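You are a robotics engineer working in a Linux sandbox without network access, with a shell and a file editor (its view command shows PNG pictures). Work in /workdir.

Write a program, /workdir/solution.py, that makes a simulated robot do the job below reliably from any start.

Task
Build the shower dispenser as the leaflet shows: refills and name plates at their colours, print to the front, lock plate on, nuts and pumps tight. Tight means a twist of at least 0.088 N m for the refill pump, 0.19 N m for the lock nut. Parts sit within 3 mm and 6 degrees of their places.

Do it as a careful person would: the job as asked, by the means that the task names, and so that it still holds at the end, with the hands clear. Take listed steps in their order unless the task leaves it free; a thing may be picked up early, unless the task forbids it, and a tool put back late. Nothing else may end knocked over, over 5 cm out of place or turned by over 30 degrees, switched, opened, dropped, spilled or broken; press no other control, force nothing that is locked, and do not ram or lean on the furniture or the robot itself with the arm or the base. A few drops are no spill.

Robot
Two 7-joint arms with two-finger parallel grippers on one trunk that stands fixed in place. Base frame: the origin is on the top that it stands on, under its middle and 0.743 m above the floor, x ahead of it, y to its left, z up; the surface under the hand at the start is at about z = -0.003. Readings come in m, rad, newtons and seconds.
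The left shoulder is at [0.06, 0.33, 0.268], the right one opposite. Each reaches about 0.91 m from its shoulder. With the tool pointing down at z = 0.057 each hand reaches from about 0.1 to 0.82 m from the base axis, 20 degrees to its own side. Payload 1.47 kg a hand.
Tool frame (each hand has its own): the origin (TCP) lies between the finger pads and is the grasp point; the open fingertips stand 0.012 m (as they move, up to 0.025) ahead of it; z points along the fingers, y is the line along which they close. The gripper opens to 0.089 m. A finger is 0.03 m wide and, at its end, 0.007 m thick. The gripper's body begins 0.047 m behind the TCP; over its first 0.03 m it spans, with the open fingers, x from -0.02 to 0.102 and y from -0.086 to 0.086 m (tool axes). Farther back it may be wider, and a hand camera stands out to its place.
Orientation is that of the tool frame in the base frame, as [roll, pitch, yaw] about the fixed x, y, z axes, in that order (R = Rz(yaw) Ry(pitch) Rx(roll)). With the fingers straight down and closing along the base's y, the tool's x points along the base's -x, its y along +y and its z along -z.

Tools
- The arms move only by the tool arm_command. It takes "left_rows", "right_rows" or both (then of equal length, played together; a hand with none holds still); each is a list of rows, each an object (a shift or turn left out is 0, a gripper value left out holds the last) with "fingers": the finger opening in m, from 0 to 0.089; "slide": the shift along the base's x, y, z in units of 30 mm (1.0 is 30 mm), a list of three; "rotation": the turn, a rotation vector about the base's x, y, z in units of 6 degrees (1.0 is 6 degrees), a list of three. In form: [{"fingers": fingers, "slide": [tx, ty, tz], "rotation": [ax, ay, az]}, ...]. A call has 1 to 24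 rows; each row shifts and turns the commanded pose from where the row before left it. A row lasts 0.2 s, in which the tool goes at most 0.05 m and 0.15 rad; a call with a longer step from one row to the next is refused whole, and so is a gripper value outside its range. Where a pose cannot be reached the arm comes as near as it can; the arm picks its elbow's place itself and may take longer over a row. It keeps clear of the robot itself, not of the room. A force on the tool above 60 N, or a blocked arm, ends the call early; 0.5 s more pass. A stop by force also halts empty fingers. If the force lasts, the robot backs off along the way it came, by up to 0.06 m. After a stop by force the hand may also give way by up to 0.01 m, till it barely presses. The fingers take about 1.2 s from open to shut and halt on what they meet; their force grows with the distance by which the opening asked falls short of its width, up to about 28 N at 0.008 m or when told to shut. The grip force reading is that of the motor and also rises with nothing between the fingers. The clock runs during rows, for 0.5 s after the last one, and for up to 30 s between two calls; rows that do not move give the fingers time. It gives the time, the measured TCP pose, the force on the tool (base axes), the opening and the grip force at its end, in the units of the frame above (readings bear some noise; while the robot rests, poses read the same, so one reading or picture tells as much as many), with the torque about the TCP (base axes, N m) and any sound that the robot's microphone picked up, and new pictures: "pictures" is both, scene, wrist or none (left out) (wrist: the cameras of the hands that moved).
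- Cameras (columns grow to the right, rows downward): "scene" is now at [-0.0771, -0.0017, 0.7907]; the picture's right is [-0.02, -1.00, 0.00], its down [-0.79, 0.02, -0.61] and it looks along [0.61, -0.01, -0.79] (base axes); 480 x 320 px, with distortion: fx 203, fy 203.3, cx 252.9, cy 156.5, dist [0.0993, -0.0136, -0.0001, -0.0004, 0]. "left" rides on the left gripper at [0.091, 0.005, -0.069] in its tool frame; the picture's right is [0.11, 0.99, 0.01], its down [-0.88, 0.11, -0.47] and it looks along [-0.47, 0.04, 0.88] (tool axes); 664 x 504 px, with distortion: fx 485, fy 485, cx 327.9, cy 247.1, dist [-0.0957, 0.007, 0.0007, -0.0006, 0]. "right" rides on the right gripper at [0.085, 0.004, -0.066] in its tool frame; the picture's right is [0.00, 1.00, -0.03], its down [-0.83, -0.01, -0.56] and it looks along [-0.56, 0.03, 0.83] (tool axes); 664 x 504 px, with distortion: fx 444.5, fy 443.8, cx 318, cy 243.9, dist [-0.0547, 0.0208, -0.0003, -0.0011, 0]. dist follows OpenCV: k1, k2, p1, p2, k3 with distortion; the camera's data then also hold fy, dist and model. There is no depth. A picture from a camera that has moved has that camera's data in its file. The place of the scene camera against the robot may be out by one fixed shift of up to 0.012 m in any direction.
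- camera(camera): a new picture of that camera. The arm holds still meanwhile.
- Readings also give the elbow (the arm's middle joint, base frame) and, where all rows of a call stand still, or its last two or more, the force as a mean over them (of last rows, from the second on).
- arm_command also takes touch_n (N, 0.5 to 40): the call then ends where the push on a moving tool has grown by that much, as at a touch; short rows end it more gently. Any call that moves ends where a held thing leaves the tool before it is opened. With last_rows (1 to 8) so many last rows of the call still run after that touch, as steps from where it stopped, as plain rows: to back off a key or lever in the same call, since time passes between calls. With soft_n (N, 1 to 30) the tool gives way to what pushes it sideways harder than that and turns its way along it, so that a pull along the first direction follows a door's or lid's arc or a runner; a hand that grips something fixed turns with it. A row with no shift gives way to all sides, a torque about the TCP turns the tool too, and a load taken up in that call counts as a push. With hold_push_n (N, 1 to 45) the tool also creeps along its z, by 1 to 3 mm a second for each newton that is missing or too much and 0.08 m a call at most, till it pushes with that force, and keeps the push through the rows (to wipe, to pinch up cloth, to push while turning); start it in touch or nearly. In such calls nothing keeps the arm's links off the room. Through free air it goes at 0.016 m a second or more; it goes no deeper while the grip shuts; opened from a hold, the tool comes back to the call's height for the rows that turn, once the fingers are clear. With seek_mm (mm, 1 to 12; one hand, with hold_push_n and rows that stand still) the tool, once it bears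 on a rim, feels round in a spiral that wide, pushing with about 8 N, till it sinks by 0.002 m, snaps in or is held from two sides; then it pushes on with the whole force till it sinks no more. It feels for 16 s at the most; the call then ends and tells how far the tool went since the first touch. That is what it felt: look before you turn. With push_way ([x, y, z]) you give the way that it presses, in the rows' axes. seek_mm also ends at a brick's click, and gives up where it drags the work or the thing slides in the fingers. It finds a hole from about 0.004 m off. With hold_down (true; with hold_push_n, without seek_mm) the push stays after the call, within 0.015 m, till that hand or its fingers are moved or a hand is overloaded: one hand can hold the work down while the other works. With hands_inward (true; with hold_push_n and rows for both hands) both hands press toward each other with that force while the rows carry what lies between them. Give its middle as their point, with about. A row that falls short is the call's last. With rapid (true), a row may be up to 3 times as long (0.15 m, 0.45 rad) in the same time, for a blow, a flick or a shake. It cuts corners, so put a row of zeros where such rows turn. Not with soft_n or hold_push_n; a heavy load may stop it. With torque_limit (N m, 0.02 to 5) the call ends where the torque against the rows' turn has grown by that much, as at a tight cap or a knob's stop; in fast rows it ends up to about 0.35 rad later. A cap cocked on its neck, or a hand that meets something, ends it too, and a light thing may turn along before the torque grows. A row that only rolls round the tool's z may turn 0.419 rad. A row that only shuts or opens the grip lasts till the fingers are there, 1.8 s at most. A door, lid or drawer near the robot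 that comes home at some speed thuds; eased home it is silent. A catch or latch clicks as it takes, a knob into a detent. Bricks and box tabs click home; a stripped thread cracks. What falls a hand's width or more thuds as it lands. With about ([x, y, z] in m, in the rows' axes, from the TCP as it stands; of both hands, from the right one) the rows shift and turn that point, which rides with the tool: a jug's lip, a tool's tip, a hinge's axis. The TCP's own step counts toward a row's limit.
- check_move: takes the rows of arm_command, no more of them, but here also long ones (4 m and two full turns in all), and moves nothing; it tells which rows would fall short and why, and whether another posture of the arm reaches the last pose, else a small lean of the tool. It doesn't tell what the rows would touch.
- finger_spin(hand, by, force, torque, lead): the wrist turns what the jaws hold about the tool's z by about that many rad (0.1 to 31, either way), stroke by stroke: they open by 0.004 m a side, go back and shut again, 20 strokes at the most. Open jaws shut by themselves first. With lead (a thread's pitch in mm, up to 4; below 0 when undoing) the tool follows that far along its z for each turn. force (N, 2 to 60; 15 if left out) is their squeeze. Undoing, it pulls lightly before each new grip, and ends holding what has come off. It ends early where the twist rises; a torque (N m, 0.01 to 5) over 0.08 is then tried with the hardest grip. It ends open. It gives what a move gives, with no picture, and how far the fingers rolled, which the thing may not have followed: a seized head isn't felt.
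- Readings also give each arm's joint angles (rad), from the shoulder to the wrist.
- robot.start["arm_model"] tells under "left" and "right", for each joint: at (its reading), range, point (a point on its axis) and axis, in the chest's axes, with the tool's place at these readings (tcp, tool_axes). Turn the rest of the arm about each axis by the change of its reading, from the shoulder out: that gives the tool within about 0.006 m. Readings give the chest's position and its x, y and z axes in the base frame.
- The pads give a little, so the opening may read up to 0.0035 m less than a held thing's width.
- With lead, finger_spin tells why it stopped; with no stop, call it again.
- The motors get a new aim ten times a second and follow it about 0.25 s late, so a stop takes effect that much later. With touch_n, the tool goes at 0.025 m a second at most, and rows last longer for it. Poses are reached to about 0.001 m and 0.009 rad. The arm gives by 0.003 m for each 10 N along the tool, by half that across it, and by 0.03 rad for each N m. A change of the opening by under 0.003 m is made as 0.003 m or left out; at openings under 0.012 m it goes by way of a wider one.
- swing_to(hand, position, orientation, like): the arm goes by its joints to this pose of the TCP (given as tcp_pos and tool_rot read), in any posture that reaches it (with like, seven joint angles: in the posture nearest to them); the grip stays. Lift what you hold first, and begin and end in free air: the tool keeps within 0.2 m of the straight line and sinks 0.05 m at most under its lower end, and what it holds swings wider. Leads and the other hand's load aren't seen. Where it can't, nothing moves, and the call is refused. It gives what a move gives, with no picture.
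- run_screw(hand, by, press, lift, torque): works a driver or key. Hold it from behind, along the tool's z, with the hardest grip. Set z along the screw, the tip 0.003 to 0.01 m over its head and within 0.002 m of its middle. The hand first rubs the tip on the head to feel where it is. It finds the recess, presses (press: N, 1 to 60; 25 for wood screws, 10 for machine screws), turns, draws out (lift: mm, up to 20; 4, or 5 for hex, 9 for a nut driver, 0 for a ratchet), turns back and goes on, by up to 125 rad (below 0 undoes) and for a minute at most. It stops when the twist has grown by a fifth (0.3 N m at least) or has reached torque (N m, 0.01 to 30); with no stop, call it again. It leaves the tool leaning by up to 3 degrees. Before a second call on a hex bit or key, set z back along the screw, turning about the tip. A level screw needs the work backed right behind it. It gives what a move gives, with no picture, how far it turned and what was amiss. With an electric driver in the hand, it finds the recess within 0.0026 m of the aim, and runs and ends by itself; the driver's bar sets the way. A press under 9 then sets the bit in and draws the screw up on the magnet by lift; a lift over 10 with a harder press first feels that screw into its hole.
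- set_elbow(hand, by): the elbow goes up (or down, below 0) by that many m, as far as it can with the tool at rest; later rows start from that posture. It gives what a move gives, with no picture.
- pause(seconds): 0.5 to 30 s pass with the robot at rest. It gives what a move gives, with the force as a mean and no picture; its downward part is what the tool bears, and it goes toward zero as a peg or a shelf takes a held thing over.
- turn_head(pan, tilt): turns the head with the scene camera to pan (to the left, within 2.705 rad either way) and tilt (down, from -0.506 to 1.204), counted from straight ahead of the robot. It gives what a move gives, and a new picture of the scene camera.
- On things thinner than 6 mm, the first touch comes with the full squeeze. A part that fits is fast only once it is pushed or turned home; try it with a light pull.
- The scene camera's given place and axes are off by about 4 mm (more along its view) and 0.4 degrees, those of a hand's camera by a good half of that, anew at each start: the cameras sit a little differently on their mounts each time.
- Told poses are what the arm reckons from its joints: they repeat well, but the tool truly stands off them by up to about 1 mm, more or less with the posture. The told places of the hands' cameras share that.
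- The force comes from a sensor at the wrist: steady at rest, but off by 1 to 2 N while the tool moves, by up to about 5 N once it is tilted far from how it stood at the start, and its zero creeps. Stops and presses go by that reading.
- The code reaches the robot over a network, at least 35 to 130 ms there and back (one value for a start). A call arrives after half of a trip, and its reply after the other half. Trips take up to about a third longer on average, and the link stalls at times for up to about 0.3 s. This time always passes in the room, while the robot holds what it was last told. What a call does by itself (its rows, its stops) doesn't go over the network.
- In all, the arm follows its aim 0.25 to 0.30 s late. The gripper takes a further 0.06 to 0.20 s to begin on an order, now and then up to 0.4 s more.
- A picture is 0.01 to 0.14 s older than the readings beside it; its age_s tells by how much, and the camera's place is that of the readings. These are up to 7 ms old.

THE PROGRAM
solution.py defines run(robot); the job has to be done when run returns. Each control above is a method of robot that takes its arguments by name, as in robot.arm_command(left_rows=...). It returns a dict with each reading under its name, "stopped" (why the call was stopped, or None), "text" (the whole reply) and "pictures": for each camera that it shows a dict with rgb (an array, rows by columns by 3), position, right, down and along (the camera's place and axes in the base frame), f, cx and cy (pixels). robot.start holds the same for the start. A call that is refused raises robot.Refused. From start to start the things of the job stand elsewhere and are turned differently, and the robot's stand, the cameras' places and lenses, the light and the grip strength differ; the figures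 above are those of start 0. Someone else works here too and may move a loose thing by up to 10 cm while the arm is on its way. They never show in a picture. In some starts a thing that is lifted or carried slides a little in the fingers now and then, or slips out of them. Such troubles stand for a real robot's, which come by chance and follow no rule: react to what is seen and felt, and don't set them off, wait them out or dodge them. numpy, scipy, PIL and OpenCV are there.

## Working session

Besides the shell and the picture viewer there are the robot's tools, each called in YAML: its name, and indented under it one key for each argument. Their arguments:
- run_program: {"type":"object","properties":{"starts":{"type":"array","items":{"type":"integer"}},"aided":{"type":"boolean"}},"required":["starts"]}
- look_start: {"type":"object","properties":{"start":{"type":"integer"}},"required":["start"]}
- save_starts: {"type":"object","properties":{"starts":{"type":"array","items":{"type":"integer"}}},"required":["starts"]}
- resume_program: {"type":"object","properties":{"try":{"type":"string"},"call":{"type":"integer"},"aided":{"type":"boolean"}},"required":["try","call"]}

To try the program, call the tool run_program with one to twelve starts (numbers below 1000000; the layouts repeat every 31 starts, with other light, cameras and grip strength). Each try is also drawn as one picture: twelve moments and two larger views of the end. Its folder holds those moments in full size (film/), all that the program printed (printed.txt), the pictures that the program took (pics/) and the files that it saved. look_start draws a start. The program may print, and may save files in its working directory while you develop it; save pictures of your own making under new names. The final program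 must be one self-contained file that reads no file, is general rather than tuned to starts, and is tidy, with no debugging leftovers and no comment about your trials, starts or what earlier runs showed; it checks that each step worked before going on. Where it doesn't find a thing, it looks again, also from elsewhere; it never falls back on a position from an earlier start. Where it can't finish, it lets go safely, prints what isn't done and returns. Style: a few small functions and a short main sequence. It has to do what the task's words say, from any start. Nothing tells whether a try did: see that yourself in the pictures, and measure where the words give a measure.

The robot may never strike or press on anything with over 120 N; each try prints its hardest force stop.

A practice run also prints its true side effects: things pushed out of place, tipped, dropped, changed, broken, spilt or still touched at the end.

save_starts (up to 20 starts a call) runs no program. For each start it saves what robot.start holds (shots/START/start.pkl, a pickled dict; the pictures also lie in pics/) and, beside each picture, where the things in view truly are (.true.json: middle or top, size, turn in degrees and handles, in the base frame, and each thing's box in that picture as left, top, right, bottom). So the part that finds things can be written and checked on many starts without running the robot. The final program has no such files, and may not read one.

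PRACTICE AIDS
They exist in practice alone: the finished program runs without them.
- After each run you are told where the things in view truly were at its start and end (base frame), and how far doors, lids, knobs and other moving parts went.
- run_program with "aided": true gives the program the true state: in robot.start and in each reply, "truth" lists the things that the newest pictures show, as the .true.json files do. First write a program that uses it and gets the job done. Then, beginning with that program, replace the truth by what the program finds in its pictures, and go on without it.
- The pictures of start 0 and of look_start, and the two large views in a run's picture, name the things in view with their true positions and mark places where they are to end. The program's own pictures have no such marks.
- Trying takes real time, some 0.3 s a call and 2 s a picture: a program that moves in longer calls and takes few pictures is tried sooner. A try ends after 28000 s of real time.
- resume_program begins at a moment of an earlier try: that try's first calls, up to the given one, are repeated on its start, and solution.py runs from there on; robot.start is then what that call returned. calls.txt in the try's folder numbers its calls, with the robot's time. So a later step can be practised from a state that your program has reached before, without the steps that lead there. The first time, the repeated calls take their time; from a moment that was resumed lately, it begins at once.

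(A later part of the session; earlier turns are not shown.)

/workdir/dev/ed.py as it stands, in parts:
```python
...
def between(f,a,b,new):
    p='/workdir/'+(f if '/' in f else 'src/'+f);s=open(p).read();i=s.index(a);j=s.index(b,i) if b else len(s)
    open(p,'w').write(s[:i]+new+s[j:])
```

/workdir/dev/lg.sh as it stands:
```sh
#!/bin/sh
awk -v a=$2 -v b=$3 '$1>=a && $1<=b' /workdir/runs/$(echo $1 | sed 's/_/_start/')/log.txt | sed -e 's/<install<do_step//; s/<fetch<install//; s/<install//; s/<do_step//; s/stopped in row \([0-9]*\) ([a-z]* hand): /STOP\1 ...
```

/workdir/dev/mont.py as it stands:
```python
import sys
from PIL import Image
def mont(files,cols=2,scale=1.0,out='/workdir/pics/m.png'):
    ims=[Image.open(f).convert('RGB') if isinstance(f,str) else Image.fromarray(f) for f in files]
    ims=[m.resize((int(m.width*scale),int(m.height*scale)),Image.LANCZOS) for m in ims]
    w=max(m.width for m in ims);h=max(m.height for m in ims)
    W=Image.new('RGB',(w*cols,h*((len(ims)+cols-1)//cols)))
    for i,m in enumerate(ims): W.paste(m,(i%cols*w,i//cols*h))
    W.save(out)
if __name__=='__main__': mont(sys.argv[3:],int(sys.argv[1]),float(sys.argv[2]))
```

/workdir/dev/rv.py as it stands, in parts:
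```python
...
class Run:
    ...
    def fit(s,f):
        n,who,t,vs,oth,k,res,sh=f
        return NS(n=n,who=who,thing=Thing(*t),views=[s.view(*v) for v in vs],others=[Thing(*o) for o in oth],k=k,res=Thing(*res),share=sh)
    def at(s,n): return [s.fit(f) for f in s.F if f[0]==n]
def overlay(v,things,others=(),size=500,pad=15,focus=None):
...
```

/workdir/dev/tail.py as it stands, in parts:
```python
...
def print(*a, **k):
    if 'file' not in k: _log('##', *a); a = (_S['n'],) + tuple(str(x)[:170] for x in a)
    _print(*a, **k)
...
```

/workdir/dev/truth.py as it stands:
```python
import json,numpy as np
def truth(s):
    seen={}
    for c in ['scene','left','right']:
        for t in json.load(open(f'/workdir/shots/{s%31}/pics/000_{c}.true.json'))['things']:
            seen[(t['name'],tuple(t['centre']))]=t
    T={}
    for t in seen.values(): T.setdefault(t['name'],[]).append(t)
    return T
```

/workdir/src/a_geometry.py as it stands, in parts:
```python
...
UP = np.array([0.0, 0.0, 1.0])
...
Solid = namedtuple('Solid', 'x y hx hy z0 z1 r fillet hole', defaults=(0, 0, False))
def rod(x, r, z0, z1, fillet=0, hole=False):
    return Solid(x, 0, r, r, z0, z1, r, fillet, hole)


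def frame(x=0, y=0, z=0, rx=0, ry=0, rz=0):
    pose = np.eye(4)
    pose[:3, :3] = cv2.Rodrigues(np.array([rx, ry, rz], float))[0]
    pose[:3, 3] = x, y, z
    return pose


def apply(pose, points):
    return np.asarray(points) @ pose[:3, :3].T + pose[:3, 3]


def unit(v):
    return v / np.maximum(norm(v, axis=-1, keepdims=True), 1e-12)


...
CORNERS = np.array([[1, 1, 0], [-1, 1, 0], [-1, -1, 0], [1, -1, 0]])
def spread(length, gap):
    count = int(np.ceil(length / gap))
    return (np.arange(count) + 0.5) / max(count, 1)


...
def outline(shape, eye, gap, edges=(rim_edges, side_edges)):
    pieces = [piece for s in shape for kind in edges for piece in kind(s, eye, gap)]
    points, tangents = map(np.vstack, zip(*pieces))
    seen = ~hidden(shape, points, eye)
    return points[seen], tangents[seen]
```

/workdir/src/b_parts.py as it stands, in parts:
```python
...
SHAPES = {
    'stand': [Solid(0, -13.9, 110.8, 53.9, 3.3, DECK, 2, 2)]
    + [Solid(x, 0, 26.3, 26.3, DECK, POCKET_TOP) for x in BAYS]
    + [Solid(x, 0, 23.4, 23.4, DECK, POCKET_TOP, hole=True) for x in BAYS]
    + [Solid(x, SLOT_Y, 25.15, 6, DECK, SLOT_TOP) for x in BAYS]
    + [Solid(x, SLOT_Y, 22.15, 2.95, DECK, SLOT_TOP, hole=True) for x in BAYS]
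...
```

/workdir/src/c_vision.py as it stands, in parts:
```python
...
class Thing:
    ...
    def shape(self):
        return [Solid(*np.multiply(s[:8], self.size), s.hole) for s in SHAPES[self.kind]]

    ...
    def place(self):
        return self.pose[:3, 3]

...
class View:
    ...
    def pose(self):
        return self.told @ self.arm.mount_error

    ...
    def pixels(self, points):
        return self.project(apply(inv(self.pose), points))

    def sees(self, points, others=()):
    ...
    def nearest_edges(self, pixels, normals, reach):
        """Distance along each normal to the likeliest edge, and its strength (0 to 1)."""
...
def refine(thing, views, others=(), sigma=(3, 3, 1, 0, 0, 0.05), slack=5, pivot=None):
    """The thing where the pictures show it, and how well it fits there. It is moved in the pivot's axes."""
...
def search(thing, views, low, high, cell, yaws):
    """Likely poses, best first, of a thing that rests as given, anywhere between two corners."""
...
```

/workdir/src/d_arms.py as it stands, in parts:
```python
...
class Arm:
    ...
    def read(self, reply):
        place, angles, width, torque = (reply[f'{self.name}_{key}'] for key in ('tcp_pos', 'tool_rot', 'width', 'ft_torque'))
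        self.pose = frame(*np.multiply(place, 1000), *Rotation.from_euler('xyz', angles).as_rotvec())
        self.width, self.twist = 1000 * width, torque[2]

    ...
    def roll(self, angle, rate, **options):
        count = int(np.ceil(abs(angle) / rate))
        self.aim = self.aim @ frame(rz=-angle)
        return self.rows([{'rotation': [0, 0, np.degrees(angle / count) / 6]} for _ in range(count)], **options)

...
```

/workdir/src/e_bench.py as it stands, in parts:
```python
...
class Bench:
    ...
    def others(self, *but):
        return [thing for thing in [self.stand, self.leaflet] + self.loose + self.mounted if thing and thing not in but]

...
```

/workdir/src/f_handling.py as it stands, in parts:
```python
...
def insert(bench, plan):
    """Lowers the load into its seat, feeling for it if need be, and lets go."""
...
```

View /workdir/pics/m.png

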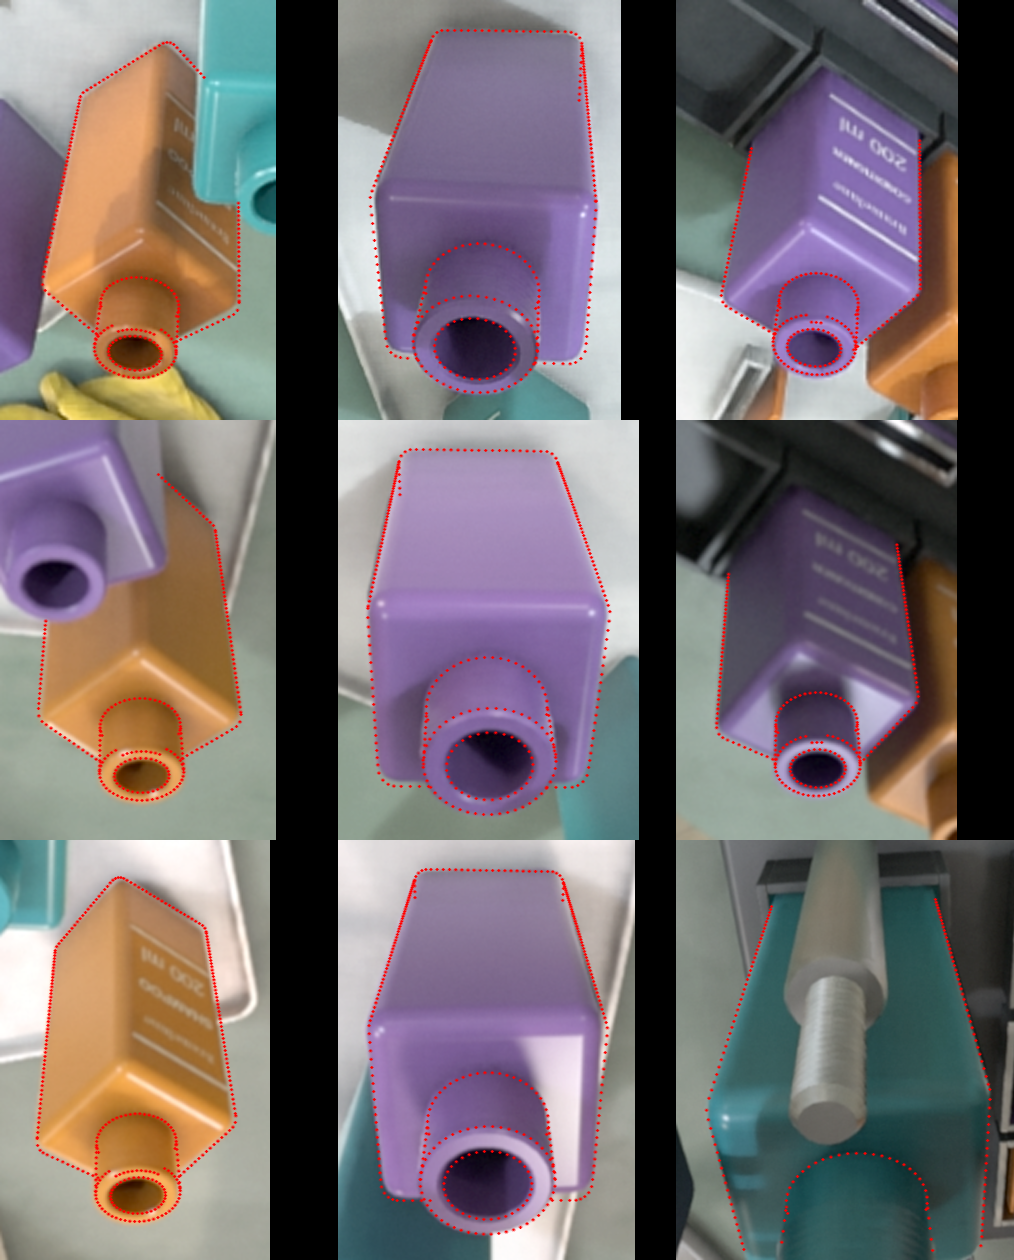

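```bash
cd /workdir && cat > dev/shape.py <<'E'
from rv import *
from scipy.spatial import cKDTree
M={
'refill':(lambda p:[Solid(0,0,p[0],p[0],0,p[1],p[2],p[3]),rod(0,p[4],p[1],p[5],p[6]),rod(0,p[7],50,p[5],hole=True)],[22.5,98.5,4,4,11.75,117.2,1,7.6]),
'nut':(lambda p:[rod(0,p[0],0,p[1],p[2]),rod(0,p[3],0,p[1],hole=True)],[13,14,1,4.5]),
'pump':(lambda p:[rod(0,p[0],0,p[1],p[12]),rod(0,p[2],p[3],p[4],p[13]),rod(0,p[5],p[1],p[3]),rod(0,p[6],p[7],0),Solid(0,-p[8]/2-2,p[9],p[8]/2-2,p[10]-p[11],p[10]+p[11],min(p[9],p[11])-.1,min(p[9],p[11])-.1)],[15.2,16.4,10.6,29.3,39.7,4,2.5,-50,22,2.5,35.3,2.5,1,1]),
'name plate':(lambda p:[Solid(0,0,p[0],p[1],0,p[2],p[3],p[3])],[21.6,2.4,31.3,.8]),
'lock plate':(lambda p:[Solid(0,0,p[0],p[1],0,p[2])]+[rod(x,p[3],0,p[2],hole=True) for x in (-p[4],0,p[4])]+[rod(x,p[5],0,p[2],hole=True) for x in (-p[6],p[6])],[110,19.5,5,13.3,56,4.8,97.4]),
}
kind=sys.argv[1];mk,p=M[kind];p=np.array(p,float);p0=p.copy();G=[]
for r in sys.argv[2:]:
    R=Run(r)
    for f in R.F:
        if f[2][0]==kind and f[1].startswith(('inspect','pick','check','take_aim')) and f[7]>.3:
            f=R.fit(f);st=[o for o in f.others if o.kind=='stand'][0]
            g=[g for g in G if g.r==r and norm(g.t.place-f.res.place)<5]
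            if g: g[0].v.update({v.n:(v,f.others) for v in f.views})
            else: G.append(NS(r=r,t=f.res,v={v.n:(v,f.others) for v in f.views},z0=st.place[2],who=f.who[:5]))
def px(t,v,gap,others=None):
    P,T=outline(t.shape,apply(inv(t.pose),v.pose[:3,3]),gap)
    if others is not None: k=v.sees(apply(t.pose,P),others);P,T=P[k],T[k]
    a=v.pixels(apply(t.pose,P));return a,unit(v.pixels(apply(t.pose,P+T/10))-a)[:,::-1]*[1,-1],P
for it,reach in enumerate((5,4,4,3,3,2,2)):
    H=np.eye(len(p))/1.5**2;b=(p0-p)/1.5**2;keep=[];sh=[]
    for g in G:
        J=[];E=[];W=[]
        for v,o in g.v.values():
            SHAPES[kind]=mk(p);a,n,P=px(g.t,v,1.5,o)
            if len(a)<5: continue
            e,w=v.nearest_edges(a,n,reach);cols=[]
            for d in np.eye(len(p))*.05:
                SHAPES[kind]=mk(p+d);a2,n2,P2=px(g.t,v,.7);dd,i=cKDTree(P2).query(P)
                cols.append((dd<.8)*np.sum((a2[i]-a)*(n+n2[i])/2,1)/.05*(np.sum(n*n2[i],1)>.97))
            for d in np.eye(6)[[0,1,2,5]]*1e-3: cols.append(np.sum((v.pixels(apply(g.t.pose@frame(*d),P))-a)*n,1)/1e-3)
            J.append(np.transpose(cols));E.append(e);W.append(w)
        J,E,W=map(np.concatenate,(J,E,W));sh.append(np.mean(W*(abs(E)<1.2)));W=.3*W/(1+(E/(.5*reach))**2)**2
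        A=J.T@(J*W[:,None]);c=J.T@(W*E);k=len(p);Ai=inv(A[k:,k:]+np.diag([.1,.1,.1,100]))
        H+=A[:k,:k]-A[:k,k:]@Ai@A[k:,:k];b+=c[:k]-A[:k,k:]@Ai@c[k:];keep.append((g,Ai,A[k:,:k],c[k:]))
    dp=np.linalg.solve(H,b);p+=dp
    for g,Ai,B,c in keep: x=Ai@(c-B@dp);g.t=g.t.at(g.t.pose@frame(*x[:3],rz=x[3]))
    print(p,'%.3f'%np.mean(sh))
print('sd',np.sqrt(np.diag(inv(H))))
for w in set(g.who for g in G): print(w,np.array([(g.t.place[2]-g.z0) for g in G if g.who==w]),np.array([(g.t.place[2]-g.z0)/g.t.size for g in G if g.who==w]).mean())
E
R="022_35 022_39 022_40 022_41"; (python3 dev/shape.py refill $R 022_33; python3 dev/shape.py nut $R 022_33) > /tmp/a.txt 2>&1 & (python3 dev/shape.py pump $R 022_33; python3 dev/shape.py "name plate" $R;  python3 dev/shape.py "lock plate" $R 022_33) > /tmp/b.txt 2>&1; wait; cat /tmp/a.txt /tmp/b.txt
```

```text
[ 22.52  98.05   4.78   4.74  11.74 116.88   0.7    7.64] 0.647
[ 22.55  98.07   5.09   5.17  11.73 116.94   0.46   7.63] 0.752
[ 22.58  98.11   5.26   5.43  11.72 117.     0.27   7.62] 0.793
[ 22.6   98.21   5.37   5.6   11.71 117.06   0.16   7.61] 0.819
[ 22.59  98.27   5.37   5.65  11.71 117.09   0.11   7.61] 0.825
[ 22.59  98.29   5.38   5.69  11.71 117.09   0.1    7.6 ] 0.834
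[ 22.59  98.31   5.38   5.71  11.71 117.1    0.1    7.6 ] 0.831
sd [0.02 0.06 0.07 0.05 0.01 0.06 0.03 0.02]
check [13.54 13.62 13.39 14.19 14.03 14.26 12.74 12.73 13.01 14.79 14.61 14.47 15.21 14.74 15.  ] 13.726718422095365
inspe [3.71 3.45 3.85 3.9  4.15 3.82 3.04 2.96 3.06 4.17 4.1  4.1  4.39 4.32 4.35] 3.73609501293163
[13.01 13.38  0.82  4.4 ] 0.606
[13.03 12.93  0.72  4.35] 0.648
[13.05 12.46  0.6   4.3 ] 0.666
[13.06 12.15  0.52  4.25] 0.703
[13.07 11.84  0.45  4.2 ] 0.716
[13.09 11.61  0.4   4.14] 0.745
[13.11 11.39  0.35  4.1 ] 0.754
sd [0.02 0.14 0.07 0.04]
inspe [6.99 6.83 1.94 7.68 7.35 7.05 8.41 7.24 7.57 6.74 6.69] 6.65331864845979
check [117.42 117.82 121.49 123.41 116.9  116.27 125.89 127.36 128.01] 119.64987846703531
[ 15.21  16.24  10.61  29.69  39.57   3.93   2.5  -49.88  22.71   2.58  35.29   2.7    0.61   0.65] 0.650
[ 15.2   16.24  10.61  29.85  39.6    3.9    2.5  -49.71  23.04   2.63  35.37   2.83   0.51   0.57] 0.709
[ 15.19  16.24  10.61  29.95  39.59   3.88   2.48 -49.56  23.21   2.68  35.41   2.83   0.46   0.51] 0.721
[ 15.19  16.33  10.61  30.06  39.64   3.88   2.47 -49.59  23.28   2.69  35.48   2.85   0.52   0.48] 0.739
[ 15.18  16.42  10.62  30.15  39.68   3.89   2.46 -49.61  23.31   2.7   35.53   2.86   0.57   0.45] 0.740
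[ 15.18  16.53  10.62  30.23  39.73   3.89   2.46 -49.72  23.31   2.69  35.58   2.89   0.67   0.44] 0.755
[ 15.18  16.62  10.63  30.28  39.75   3.9    2.46 -49.76  23.3    2.69  35.61   2.93   0.74   0.42] 0.752
sd [0.02 0.2  0.02 0.13 0.12 0.06 0.08 0.52 0.17 0.03 0.13 0.17 0.1  0.07]
check [118.11 119.74 119.64 123.22 123.18 123.09 116.12 116.28 116.15 127.04 127.16 126.98] 120.07308259576315
inspe [55.46 56.37 56.4  58.88 58.49 58.49 54.9  51.38 54.92 59.89 59.35 59.38] 56.36306505288974
[21.53  2.28 30.87  0.53] 0.737
[21.49  2.22 30.84  0.38] 0.883
[21.45  2.2  30.85  0.32] 0.895
[21.43  2.2  30.77  0.28] 0.899
[21.42  2.2  30.79  0.29] 0.900
[21.41  2.2  30.82  0.29] 0.905
[21.41  2.21 30.83  0.29] 0.900
sd [0.02 0.02 0.09 0.03]
inspe [3.59 3.55 4.12 3.74 4.03 4.26 3.2  3.03 3.64 3.95 4.14 4.06] 3.7341140339878085
check [14.55 14.11 14.09 14.9  14.8  15.16 14.23 14.13 14.87 16.09 15.12 15.26] 14.631998392936152
[110.27  19.59   4.28  13.18  56.21   4.27  97.56] 0.834
[110.34  19.6    4.28  13.16  56.25   4.23  97.58] 0.880
[110.36  19.6    4.26  13.16  56.25   4.21  97.59] 0.884
[110.37  19.6    4.4   13.16  56.25   4.22  97.58] 0.892
[110.37  19.6    4.44  13.15  56.25   4.22  97.58] 0.892
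[110.36  19.6    4.53  13.15  56.24   4.22  97.57] 0.896
[110.36  19.61   4.57  13.14  56.24   4.21  97.56] 0.896
sd [0.07 0.02 0.09 0.02 0.03 0.07 0.1 ]
inspe [15.96 16.54 15.3  16.62 16.04] 15.773589122981566
check [111.9  115.51 108.62 119.19 118.44] 112.39794335769307
```

```bash
cd /workdir && python3 - <<'E'
import sys; sys.path.insert(0,'dev')
from rv import *
ims=[]
for r in ('022_40','022_39'):
    R=Run(r)
    for kind,w in (('nut','inspect'),('nut','pick'),('pump','inspect'),('pump','pick')):
        f=R.fit([f for f in R.F if f[2][0]==kind and f[1].startswith(w)][0])
        ims.append(overlay(f.views[-1],[f.res],f.others,size=300,focus=0,pad=8))
mont(ims,4)
E
```

```text
(no output)
```

View /workdir/pics/m.png

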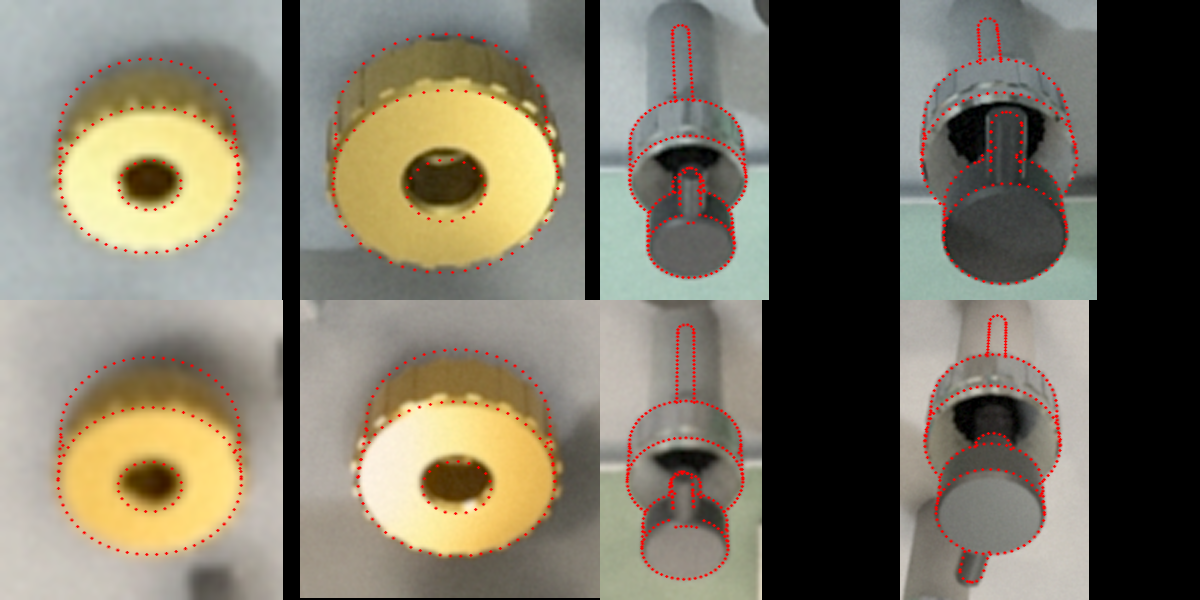

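```bash
cd /workdir && python3 - <<'E'
import sys; sys.path.insert(0,'dev')
from truth import *
for s in (0,9,4):
    T=truth(s)
    for k in T: print(s,k,{a:b for a,b in T[k][0].items() if a not in('name','box')})  if s==0 or 'nut' in k or 'stand' in k else 0
E
python3 - <<'E'
s=open('/workdir/dev/shape.py').read()
s=s.replace("[rod(0,p[0],0,p[1],p[2]),rod(0,p[3],0,p[1],hole=True)],[13,14,1,4.5]","[rod(0,p[0],0,p[1],p[2]),rod(0,p[3],0,p[4],hole=True)],[13.1,11,.5,4.1,11]").replace("(5,4,4,3,3,2,2)","(5,4,4,3,3,3,3,2,2,2,2)")
open('/workdir/dev/shape.py','w').write(s)
E
python3 dev/shape.py nut 022_35 022_39 022_40 022_41 022_33
```

```text
0 dispenser stand {'centre': [0.497, 0.024, 0.064], 'size': [0.222, 0.108, 0.134], 'yaw': -102.0, 'tilt': 0, 'foot_top_z': [-0.003, 0.13]}
0 shampoo refill {'centre': [0.453, -0.269, 0.06], 'size': [0.045, 0.045, 0.118], 'yaw': 56.0, 'tilt': 0, 'foot_top_z': [0.001, 0.118]}
0 shampoo plate {'centre': [0.529, -0.191, 0.016], 'size': [0.043, 0.005, 0.031], 'yaw': -89.0, 'tilt': 0, 'foot_top_z': [0.001, 0.032]}
0 conditioner refill {'centre': [0.539, -0.302, 0.06], 'size': [0.045, 0.045, 0.118], 'yaw': -58.0, 'tilt': 0, 'foot_top_z': [0.001, 0.118]}
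0 conditioner plate {'centre': [0.475, -0.184, 0.016], 'size': [0.043, 0.005, 0.031], 'yaw': 89.0, 'tilt': 0, 'foot_top_z': [0.001, 0.032]}
0 body wash refill {'centre': [0.375, -0.295, 0.06], 'size': [0.045, 0.045, 0.118], 'yaw': 3.0, 'tilt': 0, 'foot_top_z': [0.001, 0.118]}
0 body wash plate {'centre': [0.368, -0.192, 0.016], 'size': [0.043, 0.005, 0.031], 'yaw': -91.0, 'tilt': 0, 'foot_top_z': [0.001, 0.032]}
0 lock plate {'centre': [0.533, 0.33, 0.015], 'size': [0.22, 0.039, 0.005], 'yaw': -13.0, 'tilt': 0, 'foot_top_z': [0.012, 0.017]}
0 lock nut {'centre': [0.553, 0.265, 0.008], 'size': [0.027, 0.027, 0.015], 'yaw': 67.0, 'tilt': 0, 'foot_top_z': [0.001, 0.015]}
0 refill pump {'centre': [0.629, 0.214, 0.049], 'size': [0.03, 0.037, 0.089], 'yaw': 78.0, 'tilt': 0, 'foot_top_z': [0.004, 0.094]}
0 shower dispenser leaflet {'centre': [0.198, 0.042, 0.129], 'size': [0.42, 0.193, 0.265], 'yaw': 85.0, 'tilt': 0, 'foot_top_z': [-0.003, 0.262]}
0 bottle tray {'centre': [0.467, -0.236, 0.004], 'size': [0.206, 0.275, 0.014], 'yaw': 92.0, 'tilt': 0, 'foot_top_z': [-0.003, 0.01]}
0 pump tray {'centre': [0.538, 0.267, 0.031], 'size': [0.206, 0.275, 0.069], 'yaw': 93.0, 'tilt': 0, 'foot_top_z': [-0.003, 0.065]}
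9 dispenser stand {'centre': [0.507, 0.045, 0.06], 'size': [0.215, 0.104, 0.129], 'yaw': 164.0, 'tilt': 0, 'foot_top_z': [-0.005, 0.124]}
9 lock nut {'centre': [0.579, 0.302, 0.006], 'size': [0.026, 0.026, 0.014], 'yaw': -85.0, 'tilt': 0, 'foot_top_z': [-0.001, 0.013]}
4 dispenser stand {'centre': [0.532, -0.08, 0.065], 'size': [0.221, 0.107, 0.133], 'yaw': -81.0, 'tilt': 0, 'foot_top_z': [-0.001, 0.132]}
4 lock nut {'centre': [0.564, 0.198, 0.01], 'size': [0.026, 0.026, 0.015], 'yaw': 116.0, 'tilt': 0, 'foot_top_z': [0.003, 0.017]}
[13.07 13.57  1.41  3.97 12.64] 0.323
[13.07 14.25  1.58  3.96 12.92] 0.516
[13.04 14.94  1.94  4.43 11.33] 0.562
[13.05 14.63  1.74  4.49 11.39] 0.664
[13.05 14.42  1.64  4.67 11.57] 0.680
[13.06 14.11  1.49  4.42 11.32] 0.701
[13.06 13.99  1.45  4.12 11.02] 0.700
[13.08 13.79  1.38  4.12 11.02] 0.723
[13.08 13.72  1.38  4.13 11.03] 0.721
[13.09 13.65  1.38  4.23 11.13] 0.724
[13.1  13.57  1.38  4.26 11.16] 0.725
sd [0.02 0.17 0.1  1.3  1.3 ]
inspe [5.56 5.4  0.84 6.65 6.2  5.7  6.76 5.78 5.84 5.34 5.58] 5.325855654051436
check [116.33 115.68 120.03 121.78 114.84 114.64 123.41 124.71 126.25] 117.80691480913421
```

```bash
cd /workdir && cat > dev/t12.py <<'E'
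from rv import *
FS=[]
for r in '022_35 022_39 022_40 022_41 022_33'.split():
    R=Run(r);FS+=[R.fit(f) for f in R.F if f[2][0]=='nut' and f[1].startswith(('inspect','pick','check','see_load')) and f[5].get('slack')!=10]
for sh in ([rod(0, 13, 0, 14, 1), rod(0, 4.5, 0, 14, hole=True)],
 [rod(0,13.1,0,14.4,2.5),rod(0,4.1,0,14.4,hole=True)],
 [rod(0,13.1,1.5,13.8,.5),rod(0,4.1,0,14.4,hole=True)],
 [rod(0,13.1,2,14.4,.5),rod(0,4.1,0,14.4,hole=True)],
 [rod(0,13.1,3,14.4,.3),rod(0,4.1,0,14.4,hole=True)],
 [rod(0,13.1,2,14.4,.5),rod(0,4.0,0,13.4,hole=True)],
 [rod(0,13.1,2,14.4,.5),rod(0,4.7,0,14.4,hole=True)],
 [rod(0,12.7,0,14.4,0),rod(0,4.1,0,14.4,hole=True)],
 [rod(0,12.8,1.5,14.4,0),rod(0,4.1,0,13.4,hole=True)],
 ):
    SHAPES['nut']=sh;o=[]
    for w in ('inspect','pick','check','see_load'):
        rs=[(refine(f.thing.at(frame(*f.res.place[:2],f.others[0].place[2]+3.8)) if w in('inspect','pick') else f.thing,f.views,f.others,**f.k),f) for f in FS if f.who.startswith(w)]
        o.append(np.mean([r[0][1] for r in rs]))
        if w=='inspect': z=np.array([r[0][0].place[2]-r[1].others[0].place[2] for r in rs]);A=[r[0][0].place for r in rs]
        if w=='pick': d=[min(norm((r[0][0].place-a)[:2]) for a in A) for r in rs]
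    print(np.array(o),'z %.1f %.1f'%(np.median(z),z.std()),'d %.2f'%np.mean(d))
E
python3 dev/t12.py
```

```text
[0.71 0.63 0.54 0.57] z 4.9 1.2 d 1.71
[0.74 0.66 0.53 0.48] z 5.2 1.0 d 1.84
[0.75 0.63 0.52 0.48] z 4.6 1.2 d 1.66
[0.79 0.63 0.5  0.43] z 4.2 1.2 d 1.49
[0.81 0.65 0.54 0.51] z 4.1 1.2 d 1.33
[0.78 0.67 0.51 0.46] z 4.4 1.3 d 1.61
[0.72 0.65 0.53 0.58] z 4.3 1.2 d 1.47
[0.72 0.62 0.53 0.5 ] z 4.1 1.2 d 1.01
[0.72 0.71 0.58 0.53] z 4.0 1.2 d 1.31
```

```bash
cd /workdir && grep -n "##\|inspect brass\|pick brass" runs/022_start35/log.txt | cut -c1-170; echo; dev/lg.sh 022_45 94 108 190
```

```text
299:288 541 ## Looking again, as stopped in row 2 (right hand): the force on the tool changed by as much as was asked; the commanded pose now lies on the row's line, as f
700:671 1248 ## The dispenser is built.
704:673 1253 ## clock 1253.3 cpu 73

94 169 move<pick<fetch r [440.7 -302.2 97.5] y42.8 F [-0.3, 0.4, 0.1] T 0.0 w72.1 
95 171 grip<pick<fetch r [440.8 -302. 97.7] y42.8 F [-1.1, 0.2, 0.4] T 0.0 w48.3 
96 173 move<fly<travel r [440.9 -302.4 293.3] y42.8 F [-0.2, 0.3, -3.4] T 0.0 w48.3 
97 176 swing<fly<travel r [492.5 51.6 292.2] y-21.1 F [-0.1, 0.2, -3.3] T 0.0 w48.3 [0.7 0.4 0. 1.4 -0. 1.4 1.1] 
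99 177 FIT see_load<take_aim<insert orange refill 0.52 [493.4 51.7 195.4] [-21. 0.2] d [0.7 0. 0. ] [-0. -0.1 0. ]
99 177 FIT see_load<take_aim<insert orange refill 0.74 [492.8 51.8 192.9] [-21. 0.3] d [0.1 0.1 -2.5] [-0.1 -0.2 0. ]
99 177 FIT take_aim<insert stand 0.85 [547.1 30.2 -4.9] [-21. 0.] d [-1.1 -0.1 0. ] [0. 0. 0.1]
100 184 move<descend<insert r [491.7 51. 142.3] y-21.0 F [0.0, 0.6, -3.0] T -0.01 w48.3 
102 185 FIT see_load<take_aim<insert orange refill 0.86 [491.9 51.2 42.3] [-21. 0.4] d [-0.1 0.3 -0. ] [-0.1 -0.1 0. ]
102 185 FIT see_load<take_aim<insert orange refill 0.85 [492.1 51.2 42.1] [-21. 0.6] d [0. 0.2 -0.2] [-0.1 -0.3 0. ]
102 185 FIT take_aim<insert stand 0.87 [547.3 30.8 -4.9] [-21. 0.] d [0.2 0.6 0. ] [0. 0. -0.]
103 187 insert r [493.3 51.8 138.1] y-21.1 F [-0.1, -0.5, 3.5] T -0.02 w33.5 STOP4 touch
104 204 insert r [492.6 53.7 138.5] y-21.1 F [1.7, -3.1, 6.0] T 0.12 w25.1 
104 204 TEXT ['the right tool went since the first touch: [-0.0005, 0.0016, 0.0001]']
104 204 ## Once more, as the orange refill does not go into its seat.
105 206 move<fly<travel r [489.7 55.2 292.9] y-21.1 F [-0.2, 0.4, -3.3] T -0.01 w25.1 
106 207 swing<fly<travel r [492.4 51.9 296. ] y-21.1 F [0.3, 0.3, -3.2] T 0.0 w25.1 [0.7 0.4 0.1 1.4 -0. 1.4 1.1] 
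107 208 move<fly<travel r [492.3 52. 295.7] y-21.1 F [0.4, 0.3, -3.1] T 0.0 w25.1 
```

```bash
cd /workdir && for r in 37 43; do grep -B3 -A1 -m2 "REFUSED" runs/022_start$r/log.txt | sed 's/np.float64//g; s/  */ /g; s/\(\.[0-9][0-9][0-9]\)[0-9]*/\1/g' | cut -c1-420; echo; done; grep -h "FIT inspect.*nut\|FIT pick.*nut" runs/022_start35/log.txt runs/022_start39/log.txt | sed 's/  */ /g'| cut -c1-130; cat dev/kin.py | head -50
```

```text
45 81 swing<fly<travel r [ 623.7 -193.9 219.5] y-60.2 F [0.3, 0.0, 0.1] T 0.02 w88.7 [-0.1 0.5 0.3 1.4 0.2 1.4 1.2] 
48 85 swing<fly<travel r [532.1 2.7 219.9] y-14.6 F [0.0, 0.1, -0.3] T 0.0 w88.7 [ 0.8 0.2 -0.1 1.9 -0.3 0.9 1.1] 
51 88 swing<fly<travel r [616.3 70.1 219.3] y29.7 F [0.3, -0.2, -0.3] T 0.01 w88.7 [ 0.6 0.9 0. 0.7 -0. 1.5 0.1] 
54 90 REFUSED swing_to {'hand': 'right', 'position': [(0.390), (0.213), (0.22)], 'orientation': [(3.141), (0.350), (2.089)], 'like': [(1.132), 0.2, 0, 1.8, 0, 1, (-0.956)]} it found no way there; nothing moved
54 90 ## Once more, as it found no way there; nothing moved.

10 18 FIT find_stand<get_bearings<run stand 0.29 [423.2 -95.5 -8.4] [147.9 0. ] d [-0.9 -2.8 -4.4] [ 0. 0. -0.1]
11 24 swing<fly<travel l [437.4 -73.1 340.2] y-34.0 F [0.2, -0.1, -0.1] T 0.0 w88.9 [ 0.8 0.3 0. 1.4 -0. 1.5 0.2] 
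14 27 swing<fly<travel l [436.8 73.7 340.2] y34.4 F [0.0, -0.1, -0.1] T 0.0 w88.9 [ 0.7 -0.1 -0.1 1.8 -0. 1.4 1.2] 
17 28 REFUSED swing_to {'hand': 'left', 'position': [(0.340), (-0.241), (0.22)], 'orientation': [(-3.141), (0.350), (-2.149)], 'like': [(1.221), 0.2, 0, 1.8, 0, 1, (-0.927)]} it found no way there; nothing moved
17 28 ## Once more, as it found no way there; nothing moved.

281 522 FIT inspect<fetch<install brass nut 0.69 [497.4 188.8 5.1] [0.3 0. ] d [0.5 0.3 1. ] [0. 0. 0.2]
287 539 FIT pick<fetch<install brass nut 0.67 [497.3 188.5 5. ] [0.3 0. ] d [-0.2 -0.3 -0. ] [0. 0. 0.]
315 589 FIT inspect<fetch<install brass nut 0.70 [497.5 188.9 5. ] [0.3 0. ] d [0.6 0.1 0.6] [0. 0. 0.2]
320 602 FIT pick<fetch<install brass nut 0.66 [497.9 187.5 5. ] [0.3 0. ] d [ 0.3 -1.4 0. ] [0. 0. 0.]
401 740 FIT inspect<fetch<install brass nut 0.68 [563.5 198.6 5.2] [-0. 0.] d [0.1 0.5 0.6] [0. 0. 0.]
406 754 FIT pick<fetch<install brass nut 0.60 [564.4 197.3 5.2] [-0. 0.] d [ 0.9 -1.3 0. ] [0. 0. 0.]
422 786 FIT inspect<fetch<install brass nut 0.74 [ 381.1 -155. 0.1] [0.1 0.1] d [ 0.8 1.3 -1.1] [0. 0. 0.1]
427 799 FIT pick<fetch<install brass nut 0.64 [ 381.1 -154.6 0.1] [0.1 0.1] d [-0. 0.4 0.1] [0. 0. 0.]
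350 715 FIT inspect<fetch<install brass nut 0.69 [413.5 298.2 -1.6] [-0. 0.] d [0.2 0.5 0.8] [ 0. 0. -0.1]
355 729 FIT pick<fetch<install brass nut 0.57 [413. 297.2 -1.7] [-0. 0.] d [-0.5 -1. -0.1] [0. 0. 0.]
428 885 FIT inspect<fetch<install brass nut 0.71 [489.4 297.1 -2.1] [15.1 0. ] d [ 0.3 -0. 0.5] [ 0. 0. -0.1]
433 899 FIT pick<fetch<install brass nut 0.61 [488.6 295.4 -2.3] [15.1 0. ] d [-0.9 -1.7 -0.1] [0. 0. 0.]
import numpy as np,pickle
from scipy.spatial.transform import Rotation as Rot
from scipy.optimize import least_squares
M=pickle.load(open('/workdir/shots/0/start.pkl','rb'))['arm_model']
def fk(h,q):
    m=M[h];R=np.eye(3);p=np.zeros(3)
    for a,pt,ax,x in zip(m['at'],m['point'],m['axis'],q):
        r=Rot.from_rotvec(np.array(ax)*(x-a)).as_matrix(); p=p+R@(pt-r@pt);R=R@r
    return p+R@m['tcp']+[0,0,.2681],R@np.array(m['tool_axes']).T
def planar(h,r,z):
    def f(x):
        p,R=fk(h,[0,x[0],0,x[1],0,x[2],0]);return [p[0]-.06-r,p[2]-z,R[0,2]]
    s=least_squares(f,[0.2,1.8,1.0]);x=s.x
    return np.array([0,x[0],0,x[1],0,x[2],0]),s.cost
if __name__=='__main__':
  for a,b in (((.3,.27),(.66,.27)),((.4,.27),(.6,.27)),((.3,.35),(.7,.17)),((.25,.3),(.5,.2)),((.3,.05),(.7,.05))):
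    qa,ca=planar('left',*a);qb,cb=planar('left',*b)
    print(qa.round(2),qb.round(2),round(cb,7),[fk('left',qa+(qb-qa)*t)[0][[0,2]].round(3).tolist() for t in np.linspace(0,1,5)])
```

```bash
cd /workdir && cat > dev/turn.py <<'E'
import re,sys,glob
for d in sorted(sum([glob.glob('/workdir/runs/'+a+'_*') for a in sys.argv[1:]],[])):
    tot=0;prev=None;out=[];s=''
    for l in open(d+'/log.txt'):
        if ' CAL ' in l: s=re.findall(r'\] (\d\.\d{4})',l)[0]
        m=re.search(r' y(-?[\d.]+) F.* w([\d.]+)',l)
        if m:
            y,w=map(float,m.groups())
            if re.search(r' (roll<)?screw<',l) and closed:
                dy=(prev-y)%360; tot+=dy if dy<340 else dy-360
            if 'grip<screw' in l: closed=w<pw
            elif 'screw' not in l: closed=False
            prev,pw=y,w
        if 'DONE' in l and tot: out.append((l.split()[-1],round(tot)));tot=0
    print(d[-7:],s,out)
E
python3 dev/turn.py 022; sed -i 's/np.mean(d))/np.median(d))/' dev/t12.py; python3 - <<'E'
s=open('/workdir/dev/t12.py').read()
a=s.index('for sh in (');b=s.index(' ):\n')
s=s[:a]+"for sh in [[rod(0,r,z0,14.4,0),rod(0,h,0,zh,hole=True)] for r,z0,h,zh in ((12.7,0,4.1,14.4),(12.7,0,4.6,14.4),(12.7,1.5,4.6,14.4),(12.9,1.5,4.6,14.4),(12.9,3,4.6,14.4),(12.8,1,4,13.6),(12.6,0,4,13.6))]:\n"+s[b+4:]
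open('/workdir/dev/t12.py','w').write(s)
E
python3 dev/t12.py
```

```text
start33 1.0643 [('nut', 2323), ('nut', 2390), ('pump', 870), ('pump', 872), ('pump', 872)]
start35 0.9923 [('nut', 2150), ('nut', 2093), ('pump', 768), ('pump', 770), ('pump', 771)]
start37 0.9512 []
start39 1.0205 [('nut', 2548), ('nut', 2546), ('pump', 710), ('pump', 711), ('pump', 710)]
start40 0.9672 [('nut', 2100), ('nut', 2048), ('pump', 769), ('pump', 763), ('pump', 766)]
start41 1.0600 [('nut', 2398)]
start43  []
start45 1.0629 []
[0.72 0.62 0.53 0.5 ] z 4.1 1.2 d 0.79
[0.7  0.7  0.58 0.65] z 4.2 1.2 d 0.72
[0.66 0.71 0.59 0.66] z 3.9 1.1 d 0.99
[0.73 0.67 0.59 0.58] z 3.8 1.2 d 0.98
[0.75 0.7  0.57 0.58] z 3.9 1.2 d 1.11
[0.72 0.7  0.57 0.53] z 3.8 1.2 d 1.01
[0.69 0.66 0.54 0.59] z 4.4 1.1 d 0.62
```

```bash
cd /workdir && cat dev/ed.py && cp -r src /tmp/src_022 && PYTHONPATH=dev python3 -B - <<'E'
from ed import *
# geometry
between('src/a_geometry.py','def rim_edges','    for z, up in','''def ring(s, gap):
    """All round a solid: the middle of the nearest corner's arc, and the way out from there."""
    corners = CORNERS * [s.hx - s.r, s.hy - s.r, 0] + [s.x, s.y, 0]
    steps = []
    for q, (a, b) in enumerate(zip(corners, np.roll(corners, -1, 0))):
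        steps += [(a, q + t) for t in spread(s.r * 2, gap)]
        steps += [(a + (b - a) * t, q + 1) for t in spread(norm(b - a), gap)]
    core, quarter = map(np.array, zip(*steps))
    return core, np.stack([np.cos(quarter * pi / 2), np.sin(quarter * pi / 2), 0 * quarter], 1)


def surface(s):
    """Points all over a solid."""
    core, out = ring(s, 3)
    rim, middle = core + out * s.r, np.array([s.x, s.y, 0])
    walls = [rim + UP * z for z in np.linspace(s.z0, s.z1, 2 + int((s.z1 - s.z0) / 12))]
    return np.vstack(walls + [middle + (rim - middle)[::3] * t + UP * s.z1 for t in spread(s.hy, 15)])


def rim_edges(s, eye, gap):
    """Points and tangents of a solid's upper and lower rim as the eye sees them."""
    core, out = ring(s, gap)
    along = np.cross(UP, out)
''')
E
sed -n '/^def ring/,/^def side_edges/p' src/a_geometry.py | tail -16
```

```text
def sub(f,*pairs):
    p='/workdir/'+(f if '/' in f else 'src/'+f);s=open(p).read()
    for a,b in zip(pairs[::2],pairs[1::2]):
        assert s.count(a)==1,(s.count(a),a)
        s=s.replace(a,b)
    open(p,'w').write(s)
def between(f,a,b,new):
    p='/workdir/'+(f if '/' in f else 'src/'+f);s=open(p).read();i=s.index(a);j=s.index(b,i) if b else len(s)
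    open(p,'w').write(s[:i]+new+s[j:])
    return np.vstack(walls + [middle + (rim - middle)[::3] * t + UP * s.z1 for t in spread(s.hy, 15)])


def rim_edges(s, eye, gap):
    """Points and tangents of a solid's upper and lower rim as the eye sees them."""
    core, out = ring(s, gap)
    along = np.cross(UP, out)
    for z, up in ((s.z1, 1), (s.z0, -1))[:1 if s.hole else 2]:
        points = core + out * (s.r - s.fillet) + UP * (z - up * s.fillet)
        normal = unit(np.cross(along, points - eye))
        normal *= np.sign(np.sum(normal * (out + up * UP), 1))[:, None]
        keep = (s.fillet < 1.5) | (normal[:, 2] * up > -0.1) & (np.sum(normal * out, 1) > -0.1)
        yield (points + normal * s.fillet)[keep], along[keep]


def side_edges(s, eye, gap):
```

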